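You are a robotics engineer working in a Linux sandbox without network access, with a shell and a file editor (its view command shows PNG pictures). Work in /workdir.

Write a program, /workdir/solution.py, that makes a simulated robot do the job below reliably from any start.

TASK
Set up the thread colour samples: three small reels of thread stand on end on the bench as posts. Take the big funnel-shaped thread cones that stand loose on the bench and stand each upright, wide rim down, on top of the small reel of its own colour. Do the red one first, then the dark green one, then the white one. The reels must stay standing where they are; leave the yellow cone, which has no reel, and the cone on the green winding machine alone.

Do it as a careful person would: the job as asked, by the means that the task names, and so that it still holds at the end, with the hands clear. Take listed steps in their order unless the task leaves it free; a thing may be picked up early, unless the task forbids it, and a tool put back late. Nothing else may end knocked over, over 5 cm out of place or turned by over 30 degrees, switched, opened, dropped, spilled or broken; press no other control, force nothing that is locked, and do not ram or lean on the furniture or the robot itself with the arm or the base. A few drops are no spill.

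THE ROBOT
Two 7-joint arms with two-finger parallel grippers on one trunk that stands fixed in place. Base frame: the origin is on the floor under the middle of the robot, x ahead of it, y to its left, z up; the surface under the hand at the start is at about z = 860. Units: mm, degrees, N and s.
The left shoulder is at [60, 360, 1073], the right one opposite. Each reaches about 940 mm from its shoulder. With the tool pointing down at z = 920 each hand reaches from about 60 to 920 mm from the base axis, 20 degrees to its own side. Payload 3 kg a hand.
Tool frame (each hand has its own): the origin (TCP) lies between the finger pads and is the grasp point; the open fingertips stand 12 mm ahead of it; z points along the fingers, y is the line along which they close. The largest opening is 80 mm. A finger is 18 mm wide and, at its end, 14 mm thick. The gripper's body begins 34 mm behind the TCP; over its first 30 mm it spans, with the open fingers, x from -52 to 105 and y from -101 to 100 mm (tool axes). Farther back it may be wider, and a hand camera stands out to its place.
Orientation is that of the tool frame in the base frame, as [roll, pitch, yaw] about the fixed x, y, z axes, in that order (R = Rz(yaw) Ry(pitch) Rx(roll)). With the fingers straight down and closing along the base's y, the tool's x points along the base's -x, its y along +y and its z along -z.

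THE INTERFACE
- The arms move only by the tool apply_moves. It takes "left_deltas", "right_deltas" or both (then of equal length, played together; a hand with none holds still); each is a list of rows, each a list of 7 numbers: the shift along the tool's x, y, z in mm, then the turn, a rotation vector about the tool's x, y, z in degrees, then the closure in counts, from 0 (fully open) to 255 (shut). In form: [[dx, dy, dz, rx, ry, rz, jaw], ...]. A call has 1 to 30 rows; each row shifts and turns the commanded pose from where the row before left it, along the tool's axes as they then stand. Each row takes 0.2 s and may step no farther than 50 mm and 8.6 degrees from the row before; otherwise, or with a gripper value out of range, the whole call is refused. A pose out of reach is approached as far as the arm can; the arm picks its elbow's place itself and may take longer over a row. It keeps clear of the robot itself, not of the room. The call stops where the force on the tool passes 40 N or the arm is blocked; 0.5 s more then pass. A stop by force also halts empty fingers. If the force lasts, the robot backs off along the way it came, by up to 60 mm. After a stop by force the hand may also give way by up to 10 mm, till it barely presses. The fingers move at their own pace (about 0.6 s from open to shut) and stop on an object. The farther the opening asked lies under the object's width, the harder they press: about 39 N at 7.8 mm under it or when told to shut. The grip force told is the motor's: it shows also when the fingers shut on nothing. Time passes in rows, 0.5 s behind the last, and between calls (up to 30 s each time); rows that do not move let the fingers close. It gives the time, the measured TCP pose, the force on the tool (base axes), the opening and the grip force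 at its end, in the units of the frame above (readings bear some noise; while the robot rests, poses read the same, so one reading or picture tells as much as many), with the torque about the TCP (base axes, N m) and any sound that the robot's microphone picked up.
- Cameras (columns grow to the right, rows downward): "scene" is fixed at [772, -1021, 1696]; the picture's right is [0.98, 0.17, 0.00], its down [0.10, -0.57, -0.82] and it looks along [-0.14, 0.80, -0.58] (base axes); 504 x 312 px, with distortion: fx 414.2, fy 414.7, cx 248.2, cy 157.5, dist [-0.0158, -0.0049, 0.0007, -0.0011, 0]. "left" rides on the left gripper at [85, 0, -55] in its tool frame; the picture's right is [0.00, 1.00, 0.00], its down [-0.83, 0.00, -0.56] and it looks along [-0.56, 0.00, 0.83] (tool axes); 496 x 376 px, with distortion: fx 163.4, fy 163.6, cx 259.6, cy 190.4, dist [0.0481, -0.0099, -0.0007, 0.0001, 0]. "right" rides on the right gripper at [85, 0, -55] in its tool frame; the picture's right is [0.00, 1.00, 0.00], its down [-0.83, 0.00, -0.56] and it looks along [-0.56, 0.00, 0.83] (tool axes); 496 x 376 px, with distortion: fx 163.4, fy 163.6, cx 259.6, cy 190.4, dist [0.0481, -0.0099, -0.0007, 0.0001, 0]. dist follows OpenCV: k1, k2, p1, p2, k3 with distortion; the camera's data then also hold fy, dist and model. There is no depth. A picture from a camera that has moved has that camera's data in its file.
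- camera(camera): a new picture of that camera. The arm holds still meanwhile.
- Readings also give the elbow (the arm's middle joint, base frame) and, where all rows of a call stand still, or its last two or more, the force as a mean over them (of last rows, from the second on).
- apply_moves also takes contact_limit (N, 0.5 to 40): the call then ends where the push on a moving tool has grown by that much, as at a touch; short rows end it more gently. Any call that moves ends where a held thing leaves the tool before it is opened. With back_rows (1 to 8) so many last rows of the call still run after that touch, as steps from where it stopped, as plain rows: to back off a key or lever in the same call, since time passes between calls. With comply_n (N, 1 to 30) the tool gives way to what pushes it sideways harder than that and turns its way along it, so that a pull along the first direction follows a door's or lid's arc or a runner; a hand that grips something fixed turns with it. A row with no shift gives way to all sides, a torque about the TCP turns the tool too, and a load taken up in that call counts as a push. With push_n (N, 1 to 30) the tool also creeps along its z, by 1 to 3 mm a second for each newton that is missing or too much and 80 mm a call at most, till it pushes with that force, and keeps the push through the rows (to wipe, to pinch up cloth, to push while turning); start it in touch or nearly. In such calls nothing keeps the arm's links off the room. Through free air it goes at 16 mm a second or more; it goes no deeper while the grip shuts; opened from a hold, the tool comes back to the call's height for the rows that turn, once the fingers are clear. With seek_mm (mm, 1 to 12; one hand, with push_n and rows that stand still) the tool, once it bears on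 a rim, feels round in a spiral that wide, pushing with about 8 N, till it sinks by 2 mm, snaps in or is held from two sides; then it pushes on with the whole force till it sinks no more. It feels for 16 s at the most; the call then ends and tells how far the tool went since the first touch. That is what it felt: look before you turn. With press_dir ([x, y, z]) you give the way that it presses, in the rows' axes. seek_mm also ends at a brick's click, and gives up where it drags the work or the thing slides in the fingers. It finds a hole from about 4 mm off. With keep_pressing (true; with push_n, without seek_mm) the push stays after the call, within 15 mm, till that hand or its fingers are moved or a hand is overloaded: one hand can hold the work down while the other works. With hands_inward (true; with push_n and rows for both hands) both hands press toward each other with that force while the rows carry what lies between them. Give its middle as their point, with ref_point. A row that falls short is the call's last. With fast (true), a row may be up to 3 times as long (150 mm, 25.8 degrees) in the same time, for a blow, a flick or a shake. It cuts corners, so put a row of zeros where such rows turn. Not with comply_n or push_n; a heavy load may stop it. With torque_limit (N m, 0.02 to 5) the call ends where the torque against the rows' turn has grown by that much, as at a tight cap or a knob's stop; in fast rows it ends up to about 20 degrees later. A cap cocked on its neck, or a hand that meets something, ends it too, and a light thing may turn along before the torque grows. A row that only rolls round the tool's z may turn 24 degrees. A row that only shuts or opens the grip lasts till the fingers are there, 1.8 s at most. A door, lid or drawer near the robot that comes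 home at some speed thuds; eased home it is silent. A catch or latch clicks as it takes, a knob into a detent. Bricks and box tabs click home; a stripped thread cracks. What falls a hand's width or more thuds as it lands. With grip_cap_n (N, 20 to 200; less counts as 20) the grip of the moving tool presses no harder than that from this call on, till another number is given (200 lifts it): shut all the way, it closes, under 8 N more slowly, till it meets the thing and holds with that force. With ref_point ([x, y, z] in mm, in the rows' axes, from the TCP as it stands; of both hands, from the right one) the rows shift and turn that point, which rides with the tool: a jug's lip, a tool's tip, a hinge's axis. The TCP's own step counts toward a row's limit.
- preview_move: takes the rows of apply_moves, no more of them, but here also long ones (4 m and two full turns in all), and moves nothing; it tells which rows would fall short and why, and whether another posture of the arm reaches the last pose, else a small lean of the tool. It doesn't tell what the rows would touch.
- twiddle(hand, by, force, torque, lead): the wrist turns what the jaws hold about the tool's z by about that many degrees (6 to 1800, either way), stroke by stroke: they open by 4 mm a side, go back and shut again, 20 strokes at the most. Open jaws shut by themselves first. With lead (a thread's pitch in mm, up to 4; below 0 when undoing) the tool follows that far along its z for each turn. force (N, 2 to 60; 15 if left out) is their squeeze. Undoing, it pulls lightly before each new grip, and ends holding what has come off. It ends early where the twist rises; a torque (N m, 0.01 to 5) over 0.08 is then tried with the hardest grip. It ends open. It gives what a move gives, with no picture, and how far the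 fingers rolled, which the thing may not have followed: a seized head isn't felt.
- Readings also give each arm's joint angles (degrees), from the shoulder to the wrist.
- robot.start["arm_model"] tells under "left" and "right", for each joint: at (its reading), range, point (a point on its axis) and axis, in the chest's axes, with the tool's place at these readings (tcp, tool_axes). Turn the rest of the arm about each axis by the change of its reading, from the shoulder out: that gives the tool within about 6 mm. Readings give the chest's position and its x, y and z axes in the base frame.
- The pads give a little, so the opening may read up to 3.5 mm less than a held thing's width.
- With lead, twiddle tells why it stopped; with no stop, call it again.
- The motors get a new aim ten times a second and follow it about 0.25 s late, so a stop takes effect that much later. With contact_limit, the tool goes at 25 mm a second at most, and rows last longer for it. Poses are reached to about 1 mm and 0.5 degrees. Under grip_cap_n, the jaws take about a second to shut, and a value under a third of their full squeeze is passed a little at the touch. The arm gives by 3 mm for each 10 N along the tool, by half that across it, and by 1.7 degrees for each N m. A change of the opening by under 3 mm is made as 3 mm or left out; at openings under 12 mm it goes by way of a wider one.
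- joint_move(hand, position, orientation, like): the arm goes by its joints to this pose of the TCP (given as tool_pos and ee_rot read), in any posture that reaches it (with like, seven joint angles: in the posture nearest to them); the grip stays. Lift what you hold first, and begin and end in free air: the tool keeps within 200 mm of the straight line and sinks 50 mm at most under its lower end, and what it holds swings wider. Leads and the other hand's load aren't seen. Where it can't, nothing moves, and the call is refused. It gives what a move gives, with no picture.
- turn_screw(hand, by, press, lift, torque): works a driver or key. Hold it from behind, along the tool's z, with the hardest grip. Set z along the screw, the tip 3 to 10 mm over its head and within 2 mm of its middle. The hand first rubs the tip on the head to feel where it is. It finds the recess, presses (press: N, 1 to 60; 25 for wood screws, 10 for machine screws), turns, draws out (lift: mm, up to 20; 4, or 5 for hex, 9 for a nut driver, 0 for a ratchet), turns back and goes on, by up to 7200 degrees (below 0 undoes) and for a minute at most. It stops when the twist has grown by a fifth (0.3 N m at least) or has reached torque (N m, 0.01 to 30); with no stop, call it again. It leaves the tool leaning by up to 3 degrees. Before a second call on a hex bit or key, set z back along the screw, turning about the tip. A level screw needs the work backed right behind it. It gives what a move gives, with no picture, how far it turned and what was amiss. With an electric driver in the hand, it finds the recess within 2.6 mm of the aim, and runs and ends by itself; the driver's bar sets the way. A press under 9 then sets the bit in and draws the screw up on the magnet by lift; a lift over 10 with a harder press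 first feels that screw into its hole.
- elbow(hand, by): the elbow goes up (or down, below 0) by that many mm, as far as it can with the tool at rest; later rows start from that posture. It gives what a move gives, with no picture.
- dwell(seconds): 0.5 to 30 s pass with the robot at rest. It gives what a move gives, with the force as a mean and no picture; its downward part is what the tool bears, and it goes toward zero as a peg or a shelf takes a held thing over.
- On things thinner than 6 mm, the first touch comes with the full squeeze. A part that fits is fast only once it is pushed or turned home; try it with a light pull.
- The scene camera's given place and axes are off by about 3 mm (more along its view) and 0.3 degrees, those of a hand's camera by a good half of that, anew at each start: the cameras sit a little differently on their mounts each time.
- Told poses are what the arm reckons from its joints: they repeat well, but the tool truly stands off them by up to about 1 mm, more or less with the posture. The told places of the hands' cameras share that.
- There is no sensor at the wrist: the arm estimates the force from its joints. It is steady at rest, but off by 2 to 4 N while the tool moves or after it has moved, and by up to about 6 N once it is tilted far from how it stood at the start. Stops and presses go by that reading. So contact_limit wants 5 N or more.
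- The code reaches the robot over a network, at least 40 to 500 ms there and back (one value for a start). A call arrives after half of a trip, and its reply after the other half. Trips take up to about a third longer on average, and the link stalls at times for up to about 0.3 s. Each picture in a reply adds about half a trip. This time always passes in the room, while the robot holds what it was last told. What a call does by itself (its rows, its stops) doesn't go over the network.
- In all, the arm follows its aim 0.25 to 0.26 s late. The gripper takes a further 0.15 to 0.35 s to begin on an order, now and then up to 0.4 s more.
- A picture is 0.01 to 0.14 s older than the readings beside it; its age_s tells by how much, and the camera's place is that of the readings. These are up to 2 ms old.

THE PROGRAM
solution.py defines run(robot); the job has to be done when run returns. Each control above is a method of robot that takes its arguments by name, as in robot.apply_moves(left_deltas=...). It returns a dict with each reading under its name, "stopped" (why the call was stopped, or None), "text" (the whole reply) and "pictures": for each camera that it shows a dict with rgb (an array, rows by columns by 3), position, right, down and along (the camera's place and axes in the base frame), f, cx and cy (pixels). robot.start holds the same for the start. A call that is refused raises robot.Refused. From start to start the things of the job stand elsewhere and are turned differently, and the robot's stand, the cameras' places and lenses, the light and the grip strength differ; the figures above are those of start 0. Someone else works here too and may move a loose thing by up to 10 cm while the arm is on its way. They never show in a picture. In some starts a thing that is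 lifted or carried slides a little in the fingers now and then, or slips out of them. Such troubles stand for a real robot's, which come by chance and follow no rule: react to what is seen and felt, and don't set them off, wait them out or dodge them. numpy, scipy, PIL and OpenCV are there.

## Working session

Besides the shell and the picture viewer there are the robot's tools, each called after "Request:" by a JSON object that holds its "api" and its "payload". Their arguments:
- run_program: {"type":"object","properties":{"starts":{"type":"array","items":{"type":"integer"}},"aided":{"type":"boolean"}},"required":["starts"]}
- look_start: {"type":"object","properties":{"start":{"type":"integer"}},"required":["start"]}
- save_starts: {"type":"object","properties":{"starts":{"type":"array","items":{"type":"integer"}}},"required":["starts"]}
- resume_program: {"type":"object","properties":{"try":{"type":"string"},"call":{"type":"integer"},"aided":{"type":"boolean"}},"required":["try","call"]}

Start 0 reads:
clock: 0.0
left_tool_pos: [605.1, 259.4, 1225.8]
left_ee_rot: [179.9, 0.0, -180.0]
left_force: [0.0, 0.0, 0.0]
left_moment: [0.0, 0.0, 0.0]
left_gripper_width: 80.2
left_grasp_force: 0.1
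left_joint angles: [7.7, -1.2, 2.7, 97.2, 0.0, 84.0, 10.5]
left_elbow: [135.1, 346.0, 1391.0]
right_tool_pos: [496.0, -298.3, 1164.4]
right_ee_rot: [-180.0, 0.0, -180.0]
right_force: [0.0, 0.0, 0.0]
right_moment: [0.0, 0.0, 0.0]
right_gripper_width: 80.2
right_grasp_force: 0.0
right_joint angles: [3.0, -21.7, 4.4, 127.5, 1.7, 74.1, 6.6]
right_elbow: [19.1, -355.8, 1397.0]
chest position: [-0.0, -0.1, 1073.0]
chest axes: [[1.0, 0.0, 0.0], [0.0, 1.0, 0.0], [0.0, 0.0, 1.0]]
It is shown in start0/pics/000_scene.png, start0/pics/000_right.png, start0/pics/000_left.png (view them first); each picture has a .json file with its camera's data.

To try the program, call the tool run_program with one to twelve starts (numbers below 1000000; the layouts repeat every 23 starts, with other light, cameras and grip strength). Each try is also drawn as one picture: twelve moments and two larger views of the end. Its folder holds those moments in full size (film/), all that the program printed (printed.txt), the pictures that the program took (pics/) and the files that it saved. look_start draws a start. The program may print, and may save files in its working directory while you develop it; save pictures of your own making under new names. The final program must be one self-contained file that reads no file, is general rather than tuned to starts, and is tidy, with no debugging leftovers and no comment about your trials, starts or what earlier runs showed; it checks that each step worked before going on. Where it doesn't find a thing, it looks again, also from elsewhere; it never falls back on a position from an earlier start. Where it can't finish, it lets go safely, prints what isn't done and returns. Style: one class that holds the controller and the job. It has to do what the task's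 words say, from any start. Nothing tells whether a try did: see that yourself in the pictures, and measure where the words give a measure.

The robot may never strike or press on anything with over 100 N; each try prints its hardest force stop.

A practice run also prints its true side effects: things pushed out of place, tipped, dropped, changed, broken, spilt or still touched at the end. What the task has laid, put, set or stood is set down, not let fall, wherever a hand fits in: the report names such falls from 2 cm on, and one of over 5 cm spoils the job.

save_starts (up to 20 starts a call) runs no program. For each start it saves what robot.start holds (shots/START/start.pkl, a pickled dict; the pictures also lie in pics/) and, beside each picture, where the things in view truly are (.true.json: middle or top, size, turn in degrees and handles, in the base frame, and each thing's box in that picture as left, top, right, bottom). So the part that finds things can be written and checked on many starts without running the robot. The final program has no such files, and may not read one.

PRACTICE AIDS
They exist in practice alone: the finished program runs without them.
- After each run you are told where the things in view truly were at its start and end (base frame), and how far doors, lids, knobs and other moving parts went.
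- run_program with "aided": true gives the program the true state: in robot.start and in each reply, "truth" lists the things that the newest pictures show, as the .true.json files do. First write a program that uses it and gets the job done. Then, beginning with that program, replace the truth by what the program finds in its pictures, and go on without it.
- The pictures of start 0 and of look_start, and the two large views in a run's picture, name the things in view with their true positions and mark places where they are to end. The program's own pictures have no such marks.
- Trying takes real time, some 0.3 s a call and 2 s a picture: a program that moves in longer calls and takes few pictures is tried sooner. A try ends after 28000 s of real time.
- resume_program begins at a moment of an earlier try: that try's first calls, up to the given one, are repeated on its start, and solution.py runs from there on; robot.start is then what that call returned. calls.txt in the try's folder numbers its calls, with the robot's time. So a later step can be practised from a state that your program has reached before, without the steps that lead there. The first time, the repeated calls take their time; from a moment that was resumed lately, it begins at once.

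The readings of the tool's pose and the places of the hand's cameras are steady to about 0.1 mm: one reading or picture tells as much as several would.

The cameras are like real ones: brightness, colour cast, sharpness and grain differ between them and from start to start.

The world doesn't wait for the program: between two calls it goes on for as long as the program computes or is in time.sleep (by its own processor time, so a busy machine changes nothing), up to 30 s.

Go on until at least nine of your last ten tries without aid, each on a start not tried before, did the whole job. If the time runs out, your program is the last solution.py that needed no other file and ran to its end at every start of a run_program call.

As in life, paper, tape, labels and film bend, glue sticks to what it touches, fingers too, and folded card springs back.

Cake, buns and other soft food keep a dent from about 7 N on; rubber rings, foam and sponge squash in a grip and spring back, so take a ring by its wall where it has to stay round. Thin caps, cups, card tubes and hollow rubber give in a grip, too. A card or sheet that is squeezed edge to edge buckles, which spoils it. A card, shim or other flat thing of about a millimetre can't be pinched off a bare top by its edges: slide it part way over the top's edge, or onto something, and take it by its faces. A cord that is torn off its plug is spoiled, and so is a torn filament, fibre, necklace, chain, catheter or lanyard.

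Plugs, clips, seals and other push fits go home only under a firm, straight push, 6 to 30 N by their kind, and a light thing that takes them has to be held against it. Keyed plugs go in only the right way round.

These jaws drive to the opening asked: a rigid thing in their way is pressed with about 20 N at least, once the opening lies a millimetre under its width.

```bash
cd /workdir; ls -laR . | head -50; for f in start0/pics/*.json; do echo $f; cat $f; echo; done; nproc; free -g; python3 -c "import cv2, scipy, numpy; print(cv2.__version__, scipy.__version__, numpy.__version__)"
```

```text
.:
total 16
drwxr-xr-x  4 agent agent 4096 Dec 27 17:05 .
drwxr-xr-x 22 root  root  4096 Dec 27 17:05 ..
drwxr-xr-x  2 agent agent 4096 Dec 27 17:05 pics
drwxr-xr-x  3 agent agent 4096 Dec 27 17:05 start0

./pics:
total 8
drwxr-xr-x 2 agent agent 4096 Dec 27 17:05 .
drwxr-xr-x 4 agent agent 4096 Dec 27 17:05 ..

./start0:
total 12
drwxr-xr-x 3 agent agent 4096 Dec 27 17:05 .
drwxr-xr-x 4 agent agent 4096 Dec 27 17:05 ..
drwxr-xr-x 2 agent agent 4096 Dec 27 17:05 pics

./start0/pics:
total 724
drwxr-xr-x 2 agent agent   4096 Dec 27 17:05 .
drwxr-xr-x 3 agent agent   4096 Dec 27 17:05 ..
-rw-r--r-- 1 agent agent    271 Jan  1  1970 000_left.json
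-rw-r--r-- 1 agent agent 263271 Jan  1  1970 000_left.png
-rw-r--r-- 1 agent agent    270 Jan  1  1970 000_right.json
-rw-r--r-- 1 agent agent 216406 Jan  1  1970 000_right.png
-rw-r--r-- 1 agent agent    276 Jan  1  1970 000_scene.json
-rw-r--r-- 1 agent agent 235796 Jan  1  1970 000_scene.png
start0/pics/000_left.json
{"position": [520.1, 259.8, 1281.4], "right": [0.0004, 1.0, 0.001], "down": [0.8265, -0.0009, 0.5629], "along": [0.5628, 0.0006, -0.8265], "f": 163.4, "cx": 259.6, "cy": 190.4, "fy": 163.6, "dist": [0.0481, -0.0099, -0.0007, 0.0001, 0], "model": "radial", "age_s": 0.048}
start0/pics/000_right.json
{"position": [410.5, -298.3, 1218.0], "right": [0.0007, 1.0, -0.0009], "down": [0.8264, -0.0, 0.563], "along": [0.563, -0.0011, -0.8264], "f": 163.4, "cx": 259.6, "cy": 190.4, "fy": 163.6, "dist": [0.0481, -0.0099, -0.0007, 0.0001, 0], "model": "radial", "age_s": 0.043}
start0/pics/000_scene.json
{"position": [772.0, -1021.0, 1696.0], "right": [0.9848, 0.1738, 0.0], "down": [0.1002, -0.5677, -0.8171], "along": [-0.142, 0.8047, -0.5764], "f": 414.2, "cx": 248.2, "cy": 157.5, "fy": 414.7, "dist": [-0.0158, -0.0049, 0.0007, -0.0011, 0], "model": "radial", "age_s": 0.047}
2
               total        used        free      shared  buff/cache   available
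Mem:               3           0           3           0           0           3
Swap:              0           0           0
4.12.0 1.16.1 2.3.5
```

View /workdir/start0/pics/000_scene.png

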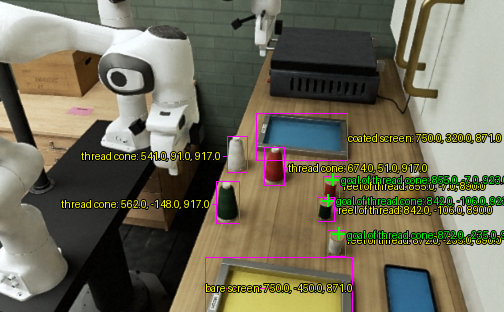

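View /workdir/start0/pics/000_right.png

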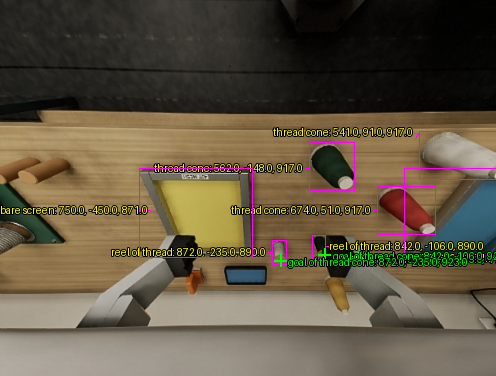

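View /workdir/start0/pics/000_left.png

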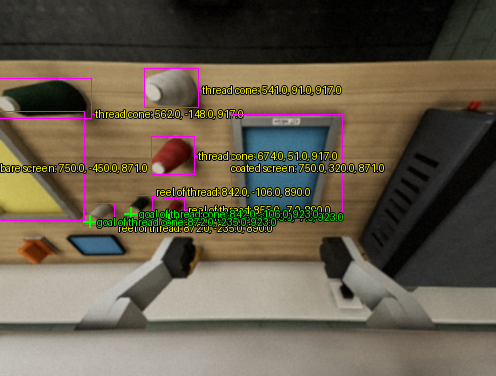

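Request:
{"api": "save_starts", "payload": {"starts": [0,1,2,3,4,5,6,7,8,9,10,11,12,13,14,15,16,17,18,19]}}

```text
shots/0: start.pkl, pics/000_scene.true.json, pics/000_right.true.json, pics/000_left.true.json
shots/1: start.pkl, pics/000_scene.true.json, pics/000_right.true.json, pics/000_left.true.json
shots/2: start.pkl, pics/000_scene.true.json, pics/000_right.true.json, pics/000_left.true.json
shots/3: start.pkl, pics/000_scene.true.json, pics/000_right.true.json, pics/000_left.true.json
shots/4: start.pkl, pics/000_scene.true.json, pics/000_right.true.json, pics/000_left.true.json
shots/5: start.pkl, pics/000_scene.true.json, pics/000_right.true.json, pics/000_left.true.json
shots/6: start.pkl, pics/000_scene.true.json, pics/000_right.true.json, pics/000_left.true.json
shots/7: start.pkl, pics/000_scene.true.json, pics/000_right.true.json, pics/000_left.true.json
shots/8: start.pkl, pics/000_scene.true.json, pics/000_right.true.json, pics/000_left.true.json
shots/9: start.pkl, pics/000_scene.true.json, pics/000_right.true.json, pics/000_left.true.json
shots/10: start.pkl, pics/000_scene.true.json, pics/000_right.true.json, pics/000_left.true.json
shots/11: start.pkl, pics/000_scene.true.json, pics/000_right.true.json, pics/000_left.true.json
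shots/12: start.pkl, pics/000_scene.true.json, pics/000_right.true.json, pics/000_left.true.json
shots/13: start.pkl, pics/000_scene.true.json, pics/000_right.true.json, pics/000_left.true.json
shots/14: start.pkl, pics/000_scene.true.json, pics/000_right.true.json, pics/000_left.true.json
shots/15: start.pkl, pics/000_scene.true.json, pics/000_right.true.json, pics/000_left.true.json
shots/16: start.pkl, pics/000_scene.true.json, pics/000_right.true.json, pics/000_left.true.json
shots/17: start.pkl, pics/000_scene.true.json, pics/000_right.true.json, pics/000_left.true.json
shots/18: start.pkl, pics/000_scene.true.json, pics/000_right.true.json, pics/000_left.true.json
shots/19: start.pkl, pics/000_scene.true.json, pics/000_right.true.json, pics/000_left.true.json
```

Request:
{"api": "save_starts", "payload": {"starts": [20,21,22,23,24,25,26,27,28,29,30,31,32,33,34,35,36,37,38,39]}}

```text
shots/20: start.pkl, pics/000_scene.true.json, pics/000_right.true.json, pics/000_left.true.json
shots/21: start.pkl, pics/000_scene.true.json, pics/000_right.true.json, pics/000_left.true.json
shots/22: start.pkl, pics/000_scene.true.json, pics/000_right.true.json, pics/000_left.true.json
shots/23: start.pkl, pics/000_scene.true.json, pics/000_right.true.json, pics/000_left.true.json
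shots/24: start.pkl, pics/000_scene.true.json, pics/000_right.true.json, pics/000_left.true.json
shots/25: start.pkl, pics/000_scene.true.json, pics/000_right.true.json, pics/000_left.true.json
shots/26: start.pkl, pics/000_scene.true.json, pics/000_right.true.json, pics/000_left.true.json
shots/27: start.pkl, pics/000_scene.true.json, pics/000_right.true.json, pics/000_left.true.json
shots/28: start.pkl, pics/000_scene.true.json, pics/000_right.true.json, pics/000_left.true.json
shots/29: start.pkl, pics/000_scene.true.json, pics/000_right.true.json, pics/000_left.true.json
shots/30: start.pkl, pics/000_scene.true.json, pics/000_right.true.json, pics/000_left.true.json
shots/31: start.pkl, pics/000_scene.true.json, pics/000_right.true.json, pics/000_left.true.json
shots/32: start.pkl, pics/000_scene.true.json, pics/000_right.true.json, pics/000_left.true.json
shots/33: start.pkl, pics/000_scene.true.json, pics/000_right.true.json, pics/000_left.true.json
shots/34: start.pkl, pics/000_scene.true.json, pics/000_right.true.json, pics/000_left.true.json
shots/35: start.pkl, pics/000_scene.true.json, pics/000_right.true.json, pics/000_left.true.json
shots/36: start.pkl, pics/000_scene.true.json, pics/000_right.true.json, pics/000_left.true.json
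shots/37: start.pkl, pics/000_scene.true.json, pics/000_right.true.json, pics/000_left.true.json
shots/38: start.pkl, pics/000_scene.true.json, pics/000_right.true.json, pics/000_left.true.json
shots/39: start.pkl, pics/000_scene.true.json, pics/000_right.true.json, pics/000_left.true.json
```

```bash
cd /workdir; ls shots/0 shots/0/pics; cat shots/0/pics/000_scene.true.json; echo; cat shots/0/pics/000_right.true.json; echo; python3 -c "
import pickle
d=pickle.load(open('shots/0/start.pkl','rb'))
for k,v in d.items():
    if k=='pictures':
        for c,p in v.items(): print(c,{a:(b if a!='rgb' else b.shape) for a,b in p.items()})
    else: print(k,repr(v))
"
```

```text
shots/0:
pics
start.pkl

shots/0/pics:
000_left.json
000_left.png
000_left.true.json
000_right.json
000_right.png
000_right.true.json
000_scene.json
000_scene.png
000_scene.true.json
{"time_s": 0.0, "things": [{"name": "thread cone", "centre": [674.0, 51.0, 917.0], "size": [66.0, 63.0, 114.0], "yaw": -128.0, "tilt": 0, "foot_top_z": [860.0, 974.0], "box": [264, 147, 284, 185]}, {"name": "reel of thread", "centre": [855.0, -7.0, 890.0], "size": [40.0, 40.0, 60.0], "yaw": 132.0, "tilt": 0, "foot_top_z": [860.0, 920.0], "box": [323, 176, 339, 199]}, {"name": "thread cone", "centre": [562.0, -148.0, 917.0], "size": [66.0, 63.0, 114.0], "yaw": 1.0, "tilt": 0, "foot_top_z": [860.0, 974.0], "box": [216, 181, 239, 223]}, {"name": "reel of thread", "centre": [842.0, -106.0, 890.0], "size": [40.0, 40.0, 60.0], "yaw": 20.0, "tilt": 0, "foot_top_z": [860.0, 920.0], "box": [317, 197, 334, 221]}, {"name": "thread cone", "centre": [541.0, 91.0, 917.0], "size": [66.0, 63.0, 114.0], "yaw": 81.0, "tilt": 0, "foot_top_z": [860.0, 974.0], "box": [227, 136, 247, 172]}, {"name": "reel of thread", "centre": [872.0, -235.0, 890.0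], "size": [40.0, 40.0, 60.0], "yaw": -166.0, "tilt": 0, "foot_top_z": [860.0, 920.0], "box": [327, 230, 345, 256]}, {"name": "coated screen", "centre": [750.0, 320.0, 871.0], "size": [250.0, 320.0, 22.0], "yaw": -90.0, "tilt": 0, "foot_top_z": [860.0, 882.0], "box": [256, 113, 347, 160]}, {"name": "bare screen", "centre": [750.0, -450.0, 871.0], "size": [250.0, 320.0, 22.0], "yaw": -90.0, "tilt": 0, "foot_top_z": [860.0, 882.0], "box": [205, 257, 352, 319]}]}
{"time_s": 0.0, "things": [{"name": "thread cone", "centre": [674.0, 51.0, 917.0], "size": [66.0, 63.0, 114.0], "yaw": -128.0, "tilt": 0, "foot_top_z": [860.0, 974.0], "box": [377, 186, 435, 234]}, {"name": "reel of thread", "centre": [855.0, -7.0, 890.0], "size": [40.0, 40.0, 60.0], "yaw": 132.0, "tilt": 0, "foot_top_z": [860.0, 920.0]}, {"name": "thread cone", "centre": [562.0, -148.0, 917.0], "size": [66.0, 63.0, 114.0], "yaw": 1.0, "tilt": 0, "foot_top_z": [860.0, 974.0], "box": [309, 142, 354, 190]}, {"name": "reel of thread", "centre": [842.0, -106.0, 890.0], "size": [40.0, 40.0, 60.0], "yaw": 20.0, "tilt": 0, "foot_top_z": [860.0, 920.0], "box": [312, 235, 325, 258]}, {"name": "thread cone", "centre": [541.0, 91.0, 917.0], "size": [66.0, 63.0, 114.0], "yaw": 81.0, "tilt": 0, "foot_top_z": [860.0, 974.0], "box": [419, 131, 512, 179]}, {"name": "reel of thread", "centre": [872.0, -235.0, 890.0], "size": [40.0, 40.0, 60.0], "yaw": -166.0, "tilt": 0, "foot_top_z": [860.0, 920.0], "box": [272, 240, 286, 264]}, {"name": "coated screen", "centre": [750.0, 320.0, 871.0], "size": [250.0, 320.0, 22.0], "yaw": -90.0, "tilt": 0, "foot_top_z": [860.0, 882.0], "box": [404, 168, 523, 260]}, {"name": "bare screen", "centre": [750.0, -450.0, 871.0], "size": [250.0, 320.0, 22.0], "yaw": -90.0, "tilt": 0, "foot_top_z": [860.0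, 882.0], "box": [139, 168, 252, 257]}]}
stopped None
text 'clock: 0.0\nleft_tool_pos: [605.1, 259.4, 1225.8]\nleft_ee_rot: [179.9, 0.0, -180.0]\nleft_force: [0.0, 0.0, 0.0]\nleft_moment: [0.0, 0.0, 0.0]\nleft_gripper_width: 80.2\nleft_grasp_force: 0.1\nleft_joint angles: [7.7, -1.2, 2.7, 97.2, 0.0, 84.0, 10.5]\nleft_elbow: [135.1, 346.0, 1391.0]\nright_tool_pos: [496.0, -298.3, 1164.4]\nright_ee_rot: [-180.0, 0.0, -180.0]\nright_force: [0.0, 0.0, 0.0]\nright_moment: [0.0, 0.0, 0.0]\nright_gripper_width: 80.2\nright_grasp_force: 0.0\nright_joint angles: [3.0, -21.7, 4.4, 127.5, 1.7, 74.1, 6.6]\nright_elbow: [19.1, -355.8, 1397.0]\nchest position: [-0.0, -0.1, 1073.0]\nchest axes: [[1.0, 0.0, 0.0], [0.0, 1.0, 0.0], [0.0, 0.0, 1.0]]'
clock 0.0
left_tool_pos [605.1, 259.4, 1225.8]
left_ee_rot [179.9, 0.0, -180.0]
left_force [0.0, 0.0, 0.0]
left_moment [0.0, 0.0, 0.0]
left_gripper_width 80.2
left_grasp_force 0.1
left_joint angles [7.7, -1.2, 2.7, 97.2, 0.0, 84.0, 10.5]
left_elbow [135.1, 346.0, 1391.0]
right_tool_pos [496.0, -298.3, 1164.4]
right_ee_rot [-180.0, 0.0, -180.0]
right_force [0.0, 0.0, 0.0]
right_moment [0.0, 0.0, 0.0]
right_gripper_width 80.2
right_grasp_force 0.0
right_joint angles [3.0, -21.7, 4.4, 127.5, 1.7, 74.1, 6.6]
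right_elbow [19.1, -355.8, 1397.0]
chest position [-0.0, -0.1, 1073.0]
chest axes [[1.0, 0.0, 0.0], [0.0, 1.0, 0.0], [0.0, 0.0, 1.0]]
scene {'position': array([  772., -1021.,  1696.]), 'right': array([0.9848, 0.1738, 0.    ]), 'down': array([ 0.1002, -0.5677, -0.8171]), 'along': array([-0.142 ,  0.8047, -0.5764]), 'f': 414.2, 'cx': 248.2, 'cy': 157.5, 'fy': 414.7, 'dist': array([-0.0158, -0.0049,  0.0007, -0.0011,  0.    ]), 'model': 'radial', 'age_s': 0.047, 'rgb': (312, 504, 3)}
right {'position': array([ 410.5, -298.3, 1218. ]), 'right': array([ 7.e-04,  1.e+00, -9.e-04]), 'down': array([ 0.8264, -0.    ,  0.563 ]), 'along': array([ 0.563 , -0.0011, -0.8264]), 'f': 163.4, 'cx': 259.6, 'cy': 190.4, 'fy': 163.6, 'dist': array([ 0.0481, -0.0099, -0.0007,  0.0001,  0.    ]), 'model': 'radial', 'age_s': 0.043, 'rgb': (376, 496, 3)}
left {'position': array([ 520.1,  259.8, 1281.4]), 'right': array([4.e-04, 1.e+00, 1.e-03]), 'down': array([ 0.8265, -0.0009,  0.5629]), 'along': array([ 5.628e-01,  6.000e-04, -8.265e-01]), 'f': 163.4, 'cx': 259.6, 'cy': 190.4, 'fy': 163.6, 'dist': array([ 0.0481, -0.0099, -0.0007,  0.0001,  0.    ]), 'model': 'radial', 'age_s': 0.048, 'rgb': (376, 496, 3)}
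arm_model {'left': {'at': [7.73, -1.21, 2.74, 97.17, -0.04, 84.04, 10.49], 'range': [[-164.0, 164.0], [-99.0, 99.0], [-164.0, 164.0], [6.0, 174.0], [-164.0, 164.0], [-33.0, 179.0], [-209.0, 119.0]], 'point': [[60.0, 360.0, 0.0], [60.0, 360.0, 0.0], [53.4, 360.9, 315.9], [134.5, 345.9, 317.7], [518.5, 274.9, 359.8], [518.5, 274.9, 359.8], [605.1, 259.1, 252.8]], 'axis': [[0.0, 0.0, -1.0], [0.1344, 0.9909, 0.0], [0.0208, -0.0028, -0.9998], [0.1817, 0.9834, 0.001], [-0.9781, 0.1806, 0.104], [0.1817, 0.9833, 0.0018], [-0.0002, -0.0018, 1.0]], 'slides': [False, False, False, False, False, False, False], 'tcp': [605.1, 259.3, 152.8], 'tool_axes': [[-1.0, -0.0003, -0.0002], [-0.0003, 1.0, 0.0018], [0.0002, 0.0018, -1.0]]}, 'right': {'at': [2.95, -21.69, 4.39, 127.5, 1.69, 74.12, 6.56], 'range': [[-164.0, 164.0], [-99.0, 99.0], [-164.0, 164.0], [6.0, 174.0], [-164.0, 164.0], [-33.0, 179.0], [-209.0, 119.0]], 'point': [[60.0, -360.0, 0.0], [60.0, -360.0, 0.0], [-56.6, -366.0, 293.6], [19.4, -355.8, 324.0], [408.4, -308.5, 298.4], [408.4, -308.5, 298.4], [495.9, -298.4, 191.4]], 'axis': [[0.0, 0.0, 1.0], [-0.0515, 0.9987, 0.0], [-0.3691, -0.019, 0.9292], [-0.1224, 0.9921, -0.0283], [0.9556, 0.1101, -0.2733], [-0.1145, 0.9934, 0.0], [0.0004, 0.0, -1.0]], 'slides': [False, False, False, False, False, False, False], 'tcp': [495.9, -298.4, 91.4], 'tool_axes': [[-1.0, -0.0001, -0.0004], [-0.0001, 1.0, 0.0], [0.0004, 0.0, -1.0]]}}
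```

```bash
cd /workdir; mkdir -p v; cat > an0.py <<'E'
import pickle, json, numpy as np
from PIL import Image, ImageDraw
for s in range(40):
    d=pickle.load(open(f'shots/{s}/start.pkl','rb'))
    th={}
    for c in ('scene','left','right'):
        for t in json.load(open(f'shots/{s}/pics/000_{c}.true.json'))['things']:
            th[(t['name'],tuple(t['centre']))]=t
    print(s, d['left_tool_pos'], d['right_tool_pos'], d['chest position'], d['pictures']['scene']['position'], round(d['pictures']['scene']['f']), round(d['pictures']['left']['f']))
    print('    ', ' '.join(f"{k[0][:4]}{[int(x) for x in k[1]]}{'' if t['size'] in ([66,63,114],[40,40,60],[250,320,22]) else t['size']}" for k,t in th.items()))
for g in range(2):
    W=Image.new('RGB',(504*3,312*4))
    for i in range(12):
        s=g*12+i
        d=pickle.load(open(f'shots/{s}/start.pkl','rb'))
        im=Image.fromarray(d['pictures']['scene']['rgb']); ImageDraw.Draw(im).text((5,5),str(s),fill=(255,0,0))
        W.paste(im,(504*(i%3),312*(i//3)))
    W.save(f'v/scenes{g}.png')
E
python3 an0.py
```

```text
0 [605.1, 259.4, 1225.8] [496.0, -298.3, 1164.4] [-0.0, -0.1, 1073.0] [  772. -1021.  1696.] 414 163
     thre[674, 51, 917] reel[855, -7, 890] thre[562, -148, 917] reel[842, -106, 890] thre[541, 91, 917] reel[872, -235, 890] coat[750, 320, 871] bare[750, -450, 871]
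1 [519.3, 168.4, 1228.0] [508.1, -295.7, 1173.0] [0.0, 0.2, 1073.0] [ 919.8  615.  1933.7] 414 163
     thre[733, -40, 917] reel[833, 71, 890] thre[649, -211, 917] reel[851, -82, 890] thre[549, 40, 917] reel[839, -248, 890] bare[750, -450, 871]
2 [631.4, 197.3, 1190.9] [504.9, -192.2, 1161.6] [0.0, 0.0, 1073.0] [1050.1  448.4 1600.8] 344 163
     thre[918, -27, 917] reel[896, 148, 890] thre[687, -182, 917] reel[834, 23, 890] thre[652, -34, 917] reel[877, -121, 890] coat[800, 370, 871]
3 [501.0, 184.3, 1206.8] [591.1, -181.4, 1243.6] [-0.0, 0.0, 1072.9] [ 773.4 -659.2 1505.3] 414 163
     thre[631, -43, 917] reel[800, 158, 890] thre[618, -182, 917] reel[727, 133, 890] thre[539, 73, 917] reel[714, -125, 890]
4 [545.0, 243.2, 1161.9] [573.5, -369.8, 1236.1] [-0.0, -0.1, 1073.0] [1069.8  693.8 1797.4] 414 163
     thre[649, -62, 917] reel[715, 88, 890] thre[540, -187, 917] reel[881, -60, 890] thre[560, 93, 917] reel[774, -172, 890] coat[750, 320, 871] bare[750, -450, 871]
5 [625.7, 245.0, 1148.3] [527.1, -283.3, 1145.6] [-0.1, 0.1, 1073.0] [ 938.2  436.6 1654.9] 344 163
     thre[620, -53, 917] reel[850, 144, 890] thre[675, -177, 917] reel[729, 2, 890] thre[625, 71, 917] reel[864, -44, 890] coat[750, 370, 871] bare[750, -400, 871] thre[926, 50, 917]
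6 [500.0, 250.4, 1203.8] [525.5, -230.6, 1224.3] [0.1, -0.0, 1073.2] [ 744.5  442.6 1686.1] 337 163
     thre[594, -52, 917] reel[835, 59, 890] thre[772, -190, 917] reel[719, -16, 890] thre[781, 158, 917] reel[842, -83, 890] coat[750, 370, 871]
7 [497.2, 270.0, 1239.9] [489.3, -239.5, 1232.0] [0.2, 0.1, 1073.0] [ 896.3  580.6 1579.7] 414 163
     thre[630, -70, 917] reel[676, 104, 890] thre[656, 29, 917] reel[912, -76, 890] thre[576, 180, 917] reel[814, -115, 890]
8 [607.5, 329.4, 1192.6] [581.6, -246.3, 1239.3] [0.0, -0.0, 1073.1] [ 872.7  624.1 1601.6] 360 163
     thre[545, 81, 917] reel[894, 150, 890] thre[863, -32, 917] reel[764, 13, 890] thre[587, -19, 917] reel[877, -150, 890] coat[750, 420, 871] bare[750, -350, 871]
9 [579.6, 212.8, 1142.8] [502.8, -265.8, 1247.2] [-0.0, 0.2, 1072.8] [ 523.4 -694.6 1495.5] 414 163
     thre[847, -157, 917] reel[922, 50, 890] thre[600, -96, 917] reel[804, 6, 890] thre[592, 130, 917] reel[896, -45, 890] coat[800, 370, 871]
10 [576.2, 118.4, 1247.3] [477.4, -236.9, 1229.8] [-0.1, -0.0, 1073.2] [1080.   439.9 1471.2] 408 163
     thre[724, -105, 917] reel[889, -94, 890] thre[560, -147, 917] reel[642, -111, 890] thre[607, 64, 917] reel[816, -180, 890]
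11 [515.0, 195.0, 1235.0] [635.7, -243.5, 1141.4] [-0.2, -0.0, 1073.1] [ 900.1  369.1 1635.5] 349 163
     thre[723, 158, 917] reel[654, 71, 890] thre[647, -164, 917] reel[648, -27, 890] thre[567, 98, 917] reel[791, -146, 890] bare[750, -400, 871]
12 [561.3, 240.5, 1156.3] [523.0, -199.6, 1199.6] [0.2, 0.0, 1073.1] [ 768.   644.  1584.2] 414 163
     thre[598, 42, 917] reel[878, 158, 890] thre[557, -126, 917] reel[760, 1, 890] thre[584, 141, 917] reel[827, -31, 890] coat[750, 370, 871] bare[750, -400, 871]
13 [485.4, 209.4, 1227.5] [639.7, -272.3, 1163.2] [-0.1, -0.1, 1073.1] [ 931.9  284.6 1661.7] 387 163
     thre[595, -57, 917] reel[695, 116, 890] thre[663, -168, 917] reel[720, -73, 890] thre[536, 105, 917] reel[795, -132, 890] bare[750, -400, 871]
14 [453.9, 248.8, 1233.3] [604.5, -225.6, 1165.5] [0.0, 0.1, 1072.8] [ 894.8  457.3 1673.2] 361 163
     thre[589, -151, 917] reel[791, 155, 890] thre[696, -176, 917] reel[583, 60, 890] thre[707, 136, 917] reel[897, 32, 890] bare[750, -400, 871]
15 [660.2, 173.9, 1167.6] [572.4, -271.7, 1237.5] [0.1, -0.0, 1073.1] [1125.3  356.  1537.5] 368 163
     thre[783, -130, 917] reel[785, 62, 890] thre[666, -191, 917] reel[698, 29, 890] thre[658, 108, 917] reel[897, -165, 890] coat[800, 320, 871]
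16 [591.8, 271.1, 1182.8] [569.1, -273.5, 1184.2] [0.1, 0.0, 1073.0] [ 896.6  597.2 1483.8] 402 163
     thre[821, 116, 917] reel[885, 14, 890] thre[610, -141, 917] reel[626, -42, 890] thre[678, 159, 917] reel[693, -98, 890] bare[800, -350, 871] coat[800, 420, 871]
17 [594.8, 211.4, 1182.4] [478.2, -279.9, 1200.6] [-0.1, 0.4, 1072.9] [  718.  -1008.4  1701.7] 414 163
     thre[779, 107, 917] reel[879, 42, 890] thre[625, -159, 917] reel[846, -143, 890] thre[629, 73, 917] reel[897, -220, 890] coat[750, 320, 871]
18 [487.7, 260.6, 1211.9] [604.9, -283.1, 1195.4] [-0.0, 0.1, 1073.0] [ 883.5  692.1 1461.7] 392 163
     thre[911, 56, 917] reel[955, 144, 890] thre[678, -155, 917] reel[905, -49, 890] thre[795, 150, 917] reel[817, -92, 890] bare[800, -400, 871]
19 [600.4, 292.7, 1157.9] [583.1, -297.6, 1186.0] [-0.2, 0.1, 1072.9] [1092.3  424.6 1544.8] 340 163
     thre[766, 67, 917] reel[861, 125, 890] thre[664, -172, 917] reel[856, -25, 890] thre[607, 43, 917] reel[821, -152, 890] coat[800, 370, 871] bare[800, -400, 871]
20 [552.4, 162.5, 1218.2] [472.5, -282.4, 1210.1] [-0.1, -0.1, 1073.0] [1020.2  296.1 1704.4] 337 163
     thre[648, -65, 917] reel[747, 126, 890] thre[595, -167, 917] reel[869, -79, 890] thre[626, 157, 917] reel[924, -166, 890]
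21 [565.7, 170.6, 1163.1] [517.2, -285.9, 1234.3] [0.1, -0.0, 1073.0] [ 833.2  532.6 1604. ] 414 163
     thre[726, -55, 917] reel[530, 88, 890] thre[540, -140, 917] reel[627, -121, 890] thre[615, 19, 917] reel[863, -238, 890] coat[750, 320, 871] thre[849, 0, 917]
22 [556.5, 203.8, 1184.2] [602.8, -194.1, 1144.5] [0.1, -0.1, 1073.0] [1023.6  600.1 1479. ] 378 163
     thre[586, 115, 917] reel[888, 133, 890] thre[535, -149, 917] reel[855, 15, 890] thre[771, 87, 917] reel[805, -115, 890] bare[750, -350, 871] coat[750, 420, 871]
23 [555.2, 126.7, 1213.5] [546.3, -236.9, 1166.6] [-0.0, -0.1, 1072.9] [ 699.1  632.2 1489.1] 414 163
     thre[674, 51, 917] reel[855, -7, 890] thre[562, -148, 917] reel[842, -106, 890] thre[541, 91, 917] reel[872, -235, 890] bare[750, -450, 871] coat[750, 320, 871]
24 [515.2, 189.6, 1158.7] [501.9, -277.4, 1179.1] [-0.1, -0.1, 1072.9] [1067.7  413.1 1556.8] 366 163
     thre[733, -40, 917] reel[833, 71, 890] thre[649, -211, 917] reel[851, -82, 890] thre[549, 40, 917] reel[839, -248, 890] coat[750, 320, 871] bare[750, -450, 871]
25 [516.0, 139.0, 1236.4] [513.3, -258.4, 1242.3] [0.1, 0.0, 1073.0] [ 986.   714.  1893.1] 414 163
     thre[918, -27, 917] reel[896, 148, 890] thre[687, -182, 917] reel[834, 23, 890] thre[652, -34, 917] reel[877, -121, 890]
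26 [506.3, 222.3, 1249.1] [577.7, -274.0, 1185.4] [0.1, -0.0, 1073.0] [ 752.5  498.9 1655. ] 372 163
     thre[631, -43, 917] reel[800, 158, 890] thre[618, -182, 917] reel[727, 133, 890] thre[539, 73, 917] reel[714, -125, 890] bare[750, -400, 871]
27 [515.1, 126.7, 1196.6] [569.3, -361.1, 1187.8] [-0.0, -0.1, 1073.0] [ 835.1  459.9 1589.8] 367 163
     thre[649, -62, 917] reel[715, 88, 890] thre[540, -187, 917] reel[881, -60, 890] thre[560, 93, 917] reel[774, -172, 890] bare[750, -450, 871] coat[750, 320, 871]
28 [611.7, 240.6, 1203.2] [603.6, -242.5, 1200.4] [0.2, 0.2, 1073.0] [ 718.5 -517.9 1665.7] 401 163
     thre[620, -53, 917] reel[850, 144, 890] thre[675, -177, 917] reel[729, 2, 890] thre[625, 71, 917] reel[864, -44, 890] coat[750, 370, 871] bare[750, -400, 871]
29 [608.3, 273.0, 1244.2] [501.0, -273.2, 1213.8] [0.1, 0.1, 1072.8] [ 986.4  562.8 1449. ] 370 163
     thre[594, -52, 917] reel[835, 59, 890] thre[772, -190, 917] reel[719, -16, 890] thre[781, 158, 917] reel[842, -83, 890] coat[750, 370, 871] bare[750, -400, 871]
30 [594.4, 209.1, 1207.9] [619.0, -203.8, 1204.5] [-0.1, 0.0, 1073.0] [ 917.3  494.1 1615.6] 414 163
     thre[630, -70, 917] reel[676, 104, 890] thre[656, 29, 917] reel[912, -76, 890] thre[576, 180, 917] reel[814, -115, 890] bare[800, -350, 871] thre[886, 100, 917] coat[800, 420, 871]
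31 [468.0, 213.1, 1200.8] [527.5, -275.1, 1216.0] [-0.0, -0.1, 1072.8] [ 679.5 -588.7 1721.8] 414 163
     thre[545, 81, 917] reel[894, 150, 890] thre[863, -32, 917] reel[764, 13, 890] thre[587, -19, 917] reel[877, -150, 890] bare[750, -350, 871]
32 [539.9, 197.4, 1236.5] [593.0, -222.3, 1186.4] [-0.1, -0.0, 1073.1] [1123.6  163.  1687.6] 317 163
     thre[847, -157, 917] reel[922, 50, 890] thre[600, -96, 917] reel[804, 6, 890] thre[592, 130, 917] reel[896, -45, 890] bare[800, -400, 871]
33 [595.4, 117.4, 1196.5] [589.9, -321.5, 1141.5] [-0.1, -0.0, 1073.1] [ 885.4  310.4 1693. ] 414 163
     thre[724, -105, 917] reel[889, -94, 890] thre[560, -147, 917] reel[642, -111, 890] thre[607, 64, 917] reel[816, -180, 890] bare[750, -450, 871] coat[750, 320, 871] thre[868, 0, 917]
34 [648.0, 242.4, 1236.9] [602.2, -191.2, 1166.3] [0.1, 0.0, 1073.0] [ 755.2  629.7 1493.6] 392 163
     thre[723, 158, 917] reel[654, 71, 890] thre[647, -164, 917] reel[648, -27, 890] thre[567, 98, 917] reel[791, -146, 890] bare[750, -400, 871] coat[750, 370, 871] thre[883, 50, 917]
35 [537.6, 297.0, 1176.0] [585.9, -246.7, 1167.6] [-0.2, -0.0, 1073.0] [ 992.1  414.3 1683.3] 324 163
     thre[598, 42, 917] reel[878, 158, 890] thre[557, -126, 917] reel[760, 1, 890] thre[584, 141, 917] reel[827, -31, 890] bare[750, -400, 871] coat[750, 370, 871]
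36 [539.4, 157.0, 1156.0] [479.2, -271.7, 1250.1] [0.1, -0.1, 1073.0] [ 944.8  478.6 1446.8] 336 163
     thre[595, -57, 917] reel[695, 116, 890] thre[663, -168, 917] reel[720, -73, 890] thre[536, 105, 917] reel[795, -132, 890] coat[750, 370, 871]
37 [555.0, 272.5, 1175.8] [625.9, -261.5, 1158.3] [0.2, -0.2, 1072.9] [ 896.9  504.3 1624.5] 380 163
     thre[589, -151, 917] reel[791, 155, 890] thre[696, -176, 917] reel[583, 60, 890] thre[707, 136, 917] reel[897, 32, 890] bare[750, -400, 871] coat[750, 370, 871]
38 [630.5, 228.8, 1146.2] [589.4, -245.6, 1201.8] [0.1, -0.1, 1073.0] [ 818.9  470.8 1674.6] 414 163
     thre[783, -130, 917] reel[785, 62, 890] thre[666, -191, 917] reel[698, 29, 890] thre[658, 108, 917] reel[897, -165, 890] coat[800, 320, 871] bare[800, -450, 871]
39 [473.7, 200.5, 1199.3] [629.0, -299.2, 1158.4] [0.0, -0.1, 1072.9] [ 893.8  523.1 1539.4] 376 163
     thre[821, 116, 917] reel[885, 14, 890] thre[610, -141, 917] reel[626, -42, 890] thre[678, 159, 917] reel[693, -98, 890] bare[800, -350, 871] card[630, -650, 895][30.0, 30.0, 70.0]
```

View /workdir/v/scenes0.png

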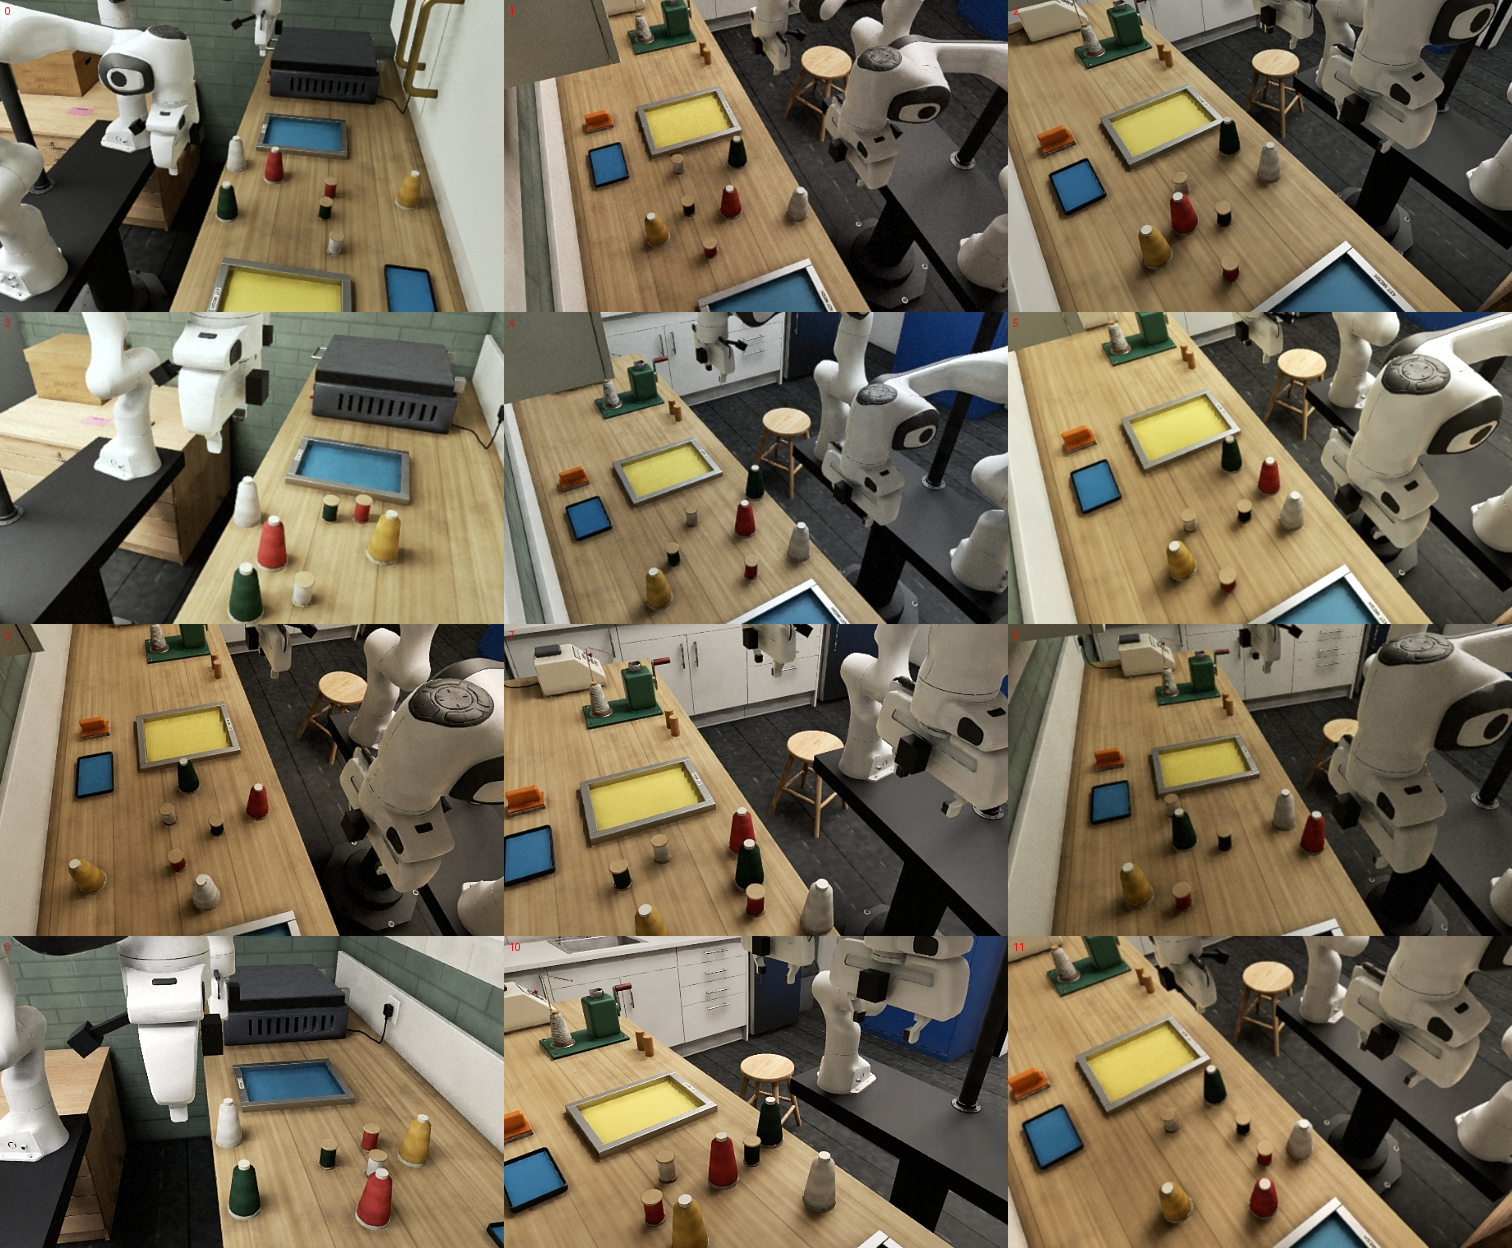

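```bash
cd /workdir; cat > an1.py <<'E'
import pickle, json, numpy as np
from PIL import Image, ImageDraw
W=Image.new('RGB',(496*3,376*4))
for i in range(12):
    s=i//2+1; c=('left','right')[i%2]
    d=pickle.load(open(f'shots/{s}/start.pkl','rb'))
    im=Image.fromarray(d['pictures'][c]['rgb']); ImageDraw.Draw(im).text((5,5),f'{s} {c}',fill=(255,0,0))
    W.paste(im,(496*(i%3),376*(i//3)))
W.save(f'v/hands0.png')
d=pickle.load(open(f'shots/10/start.pkl','rb'))
Image.fromarray(d['pictures']['scene']['rgb']).crop((120,140,360,312)).resize((1440,1032),Image.BICUBIC).save('v/z.png')
E
python3 an1.py
```

```text
(no output)
```

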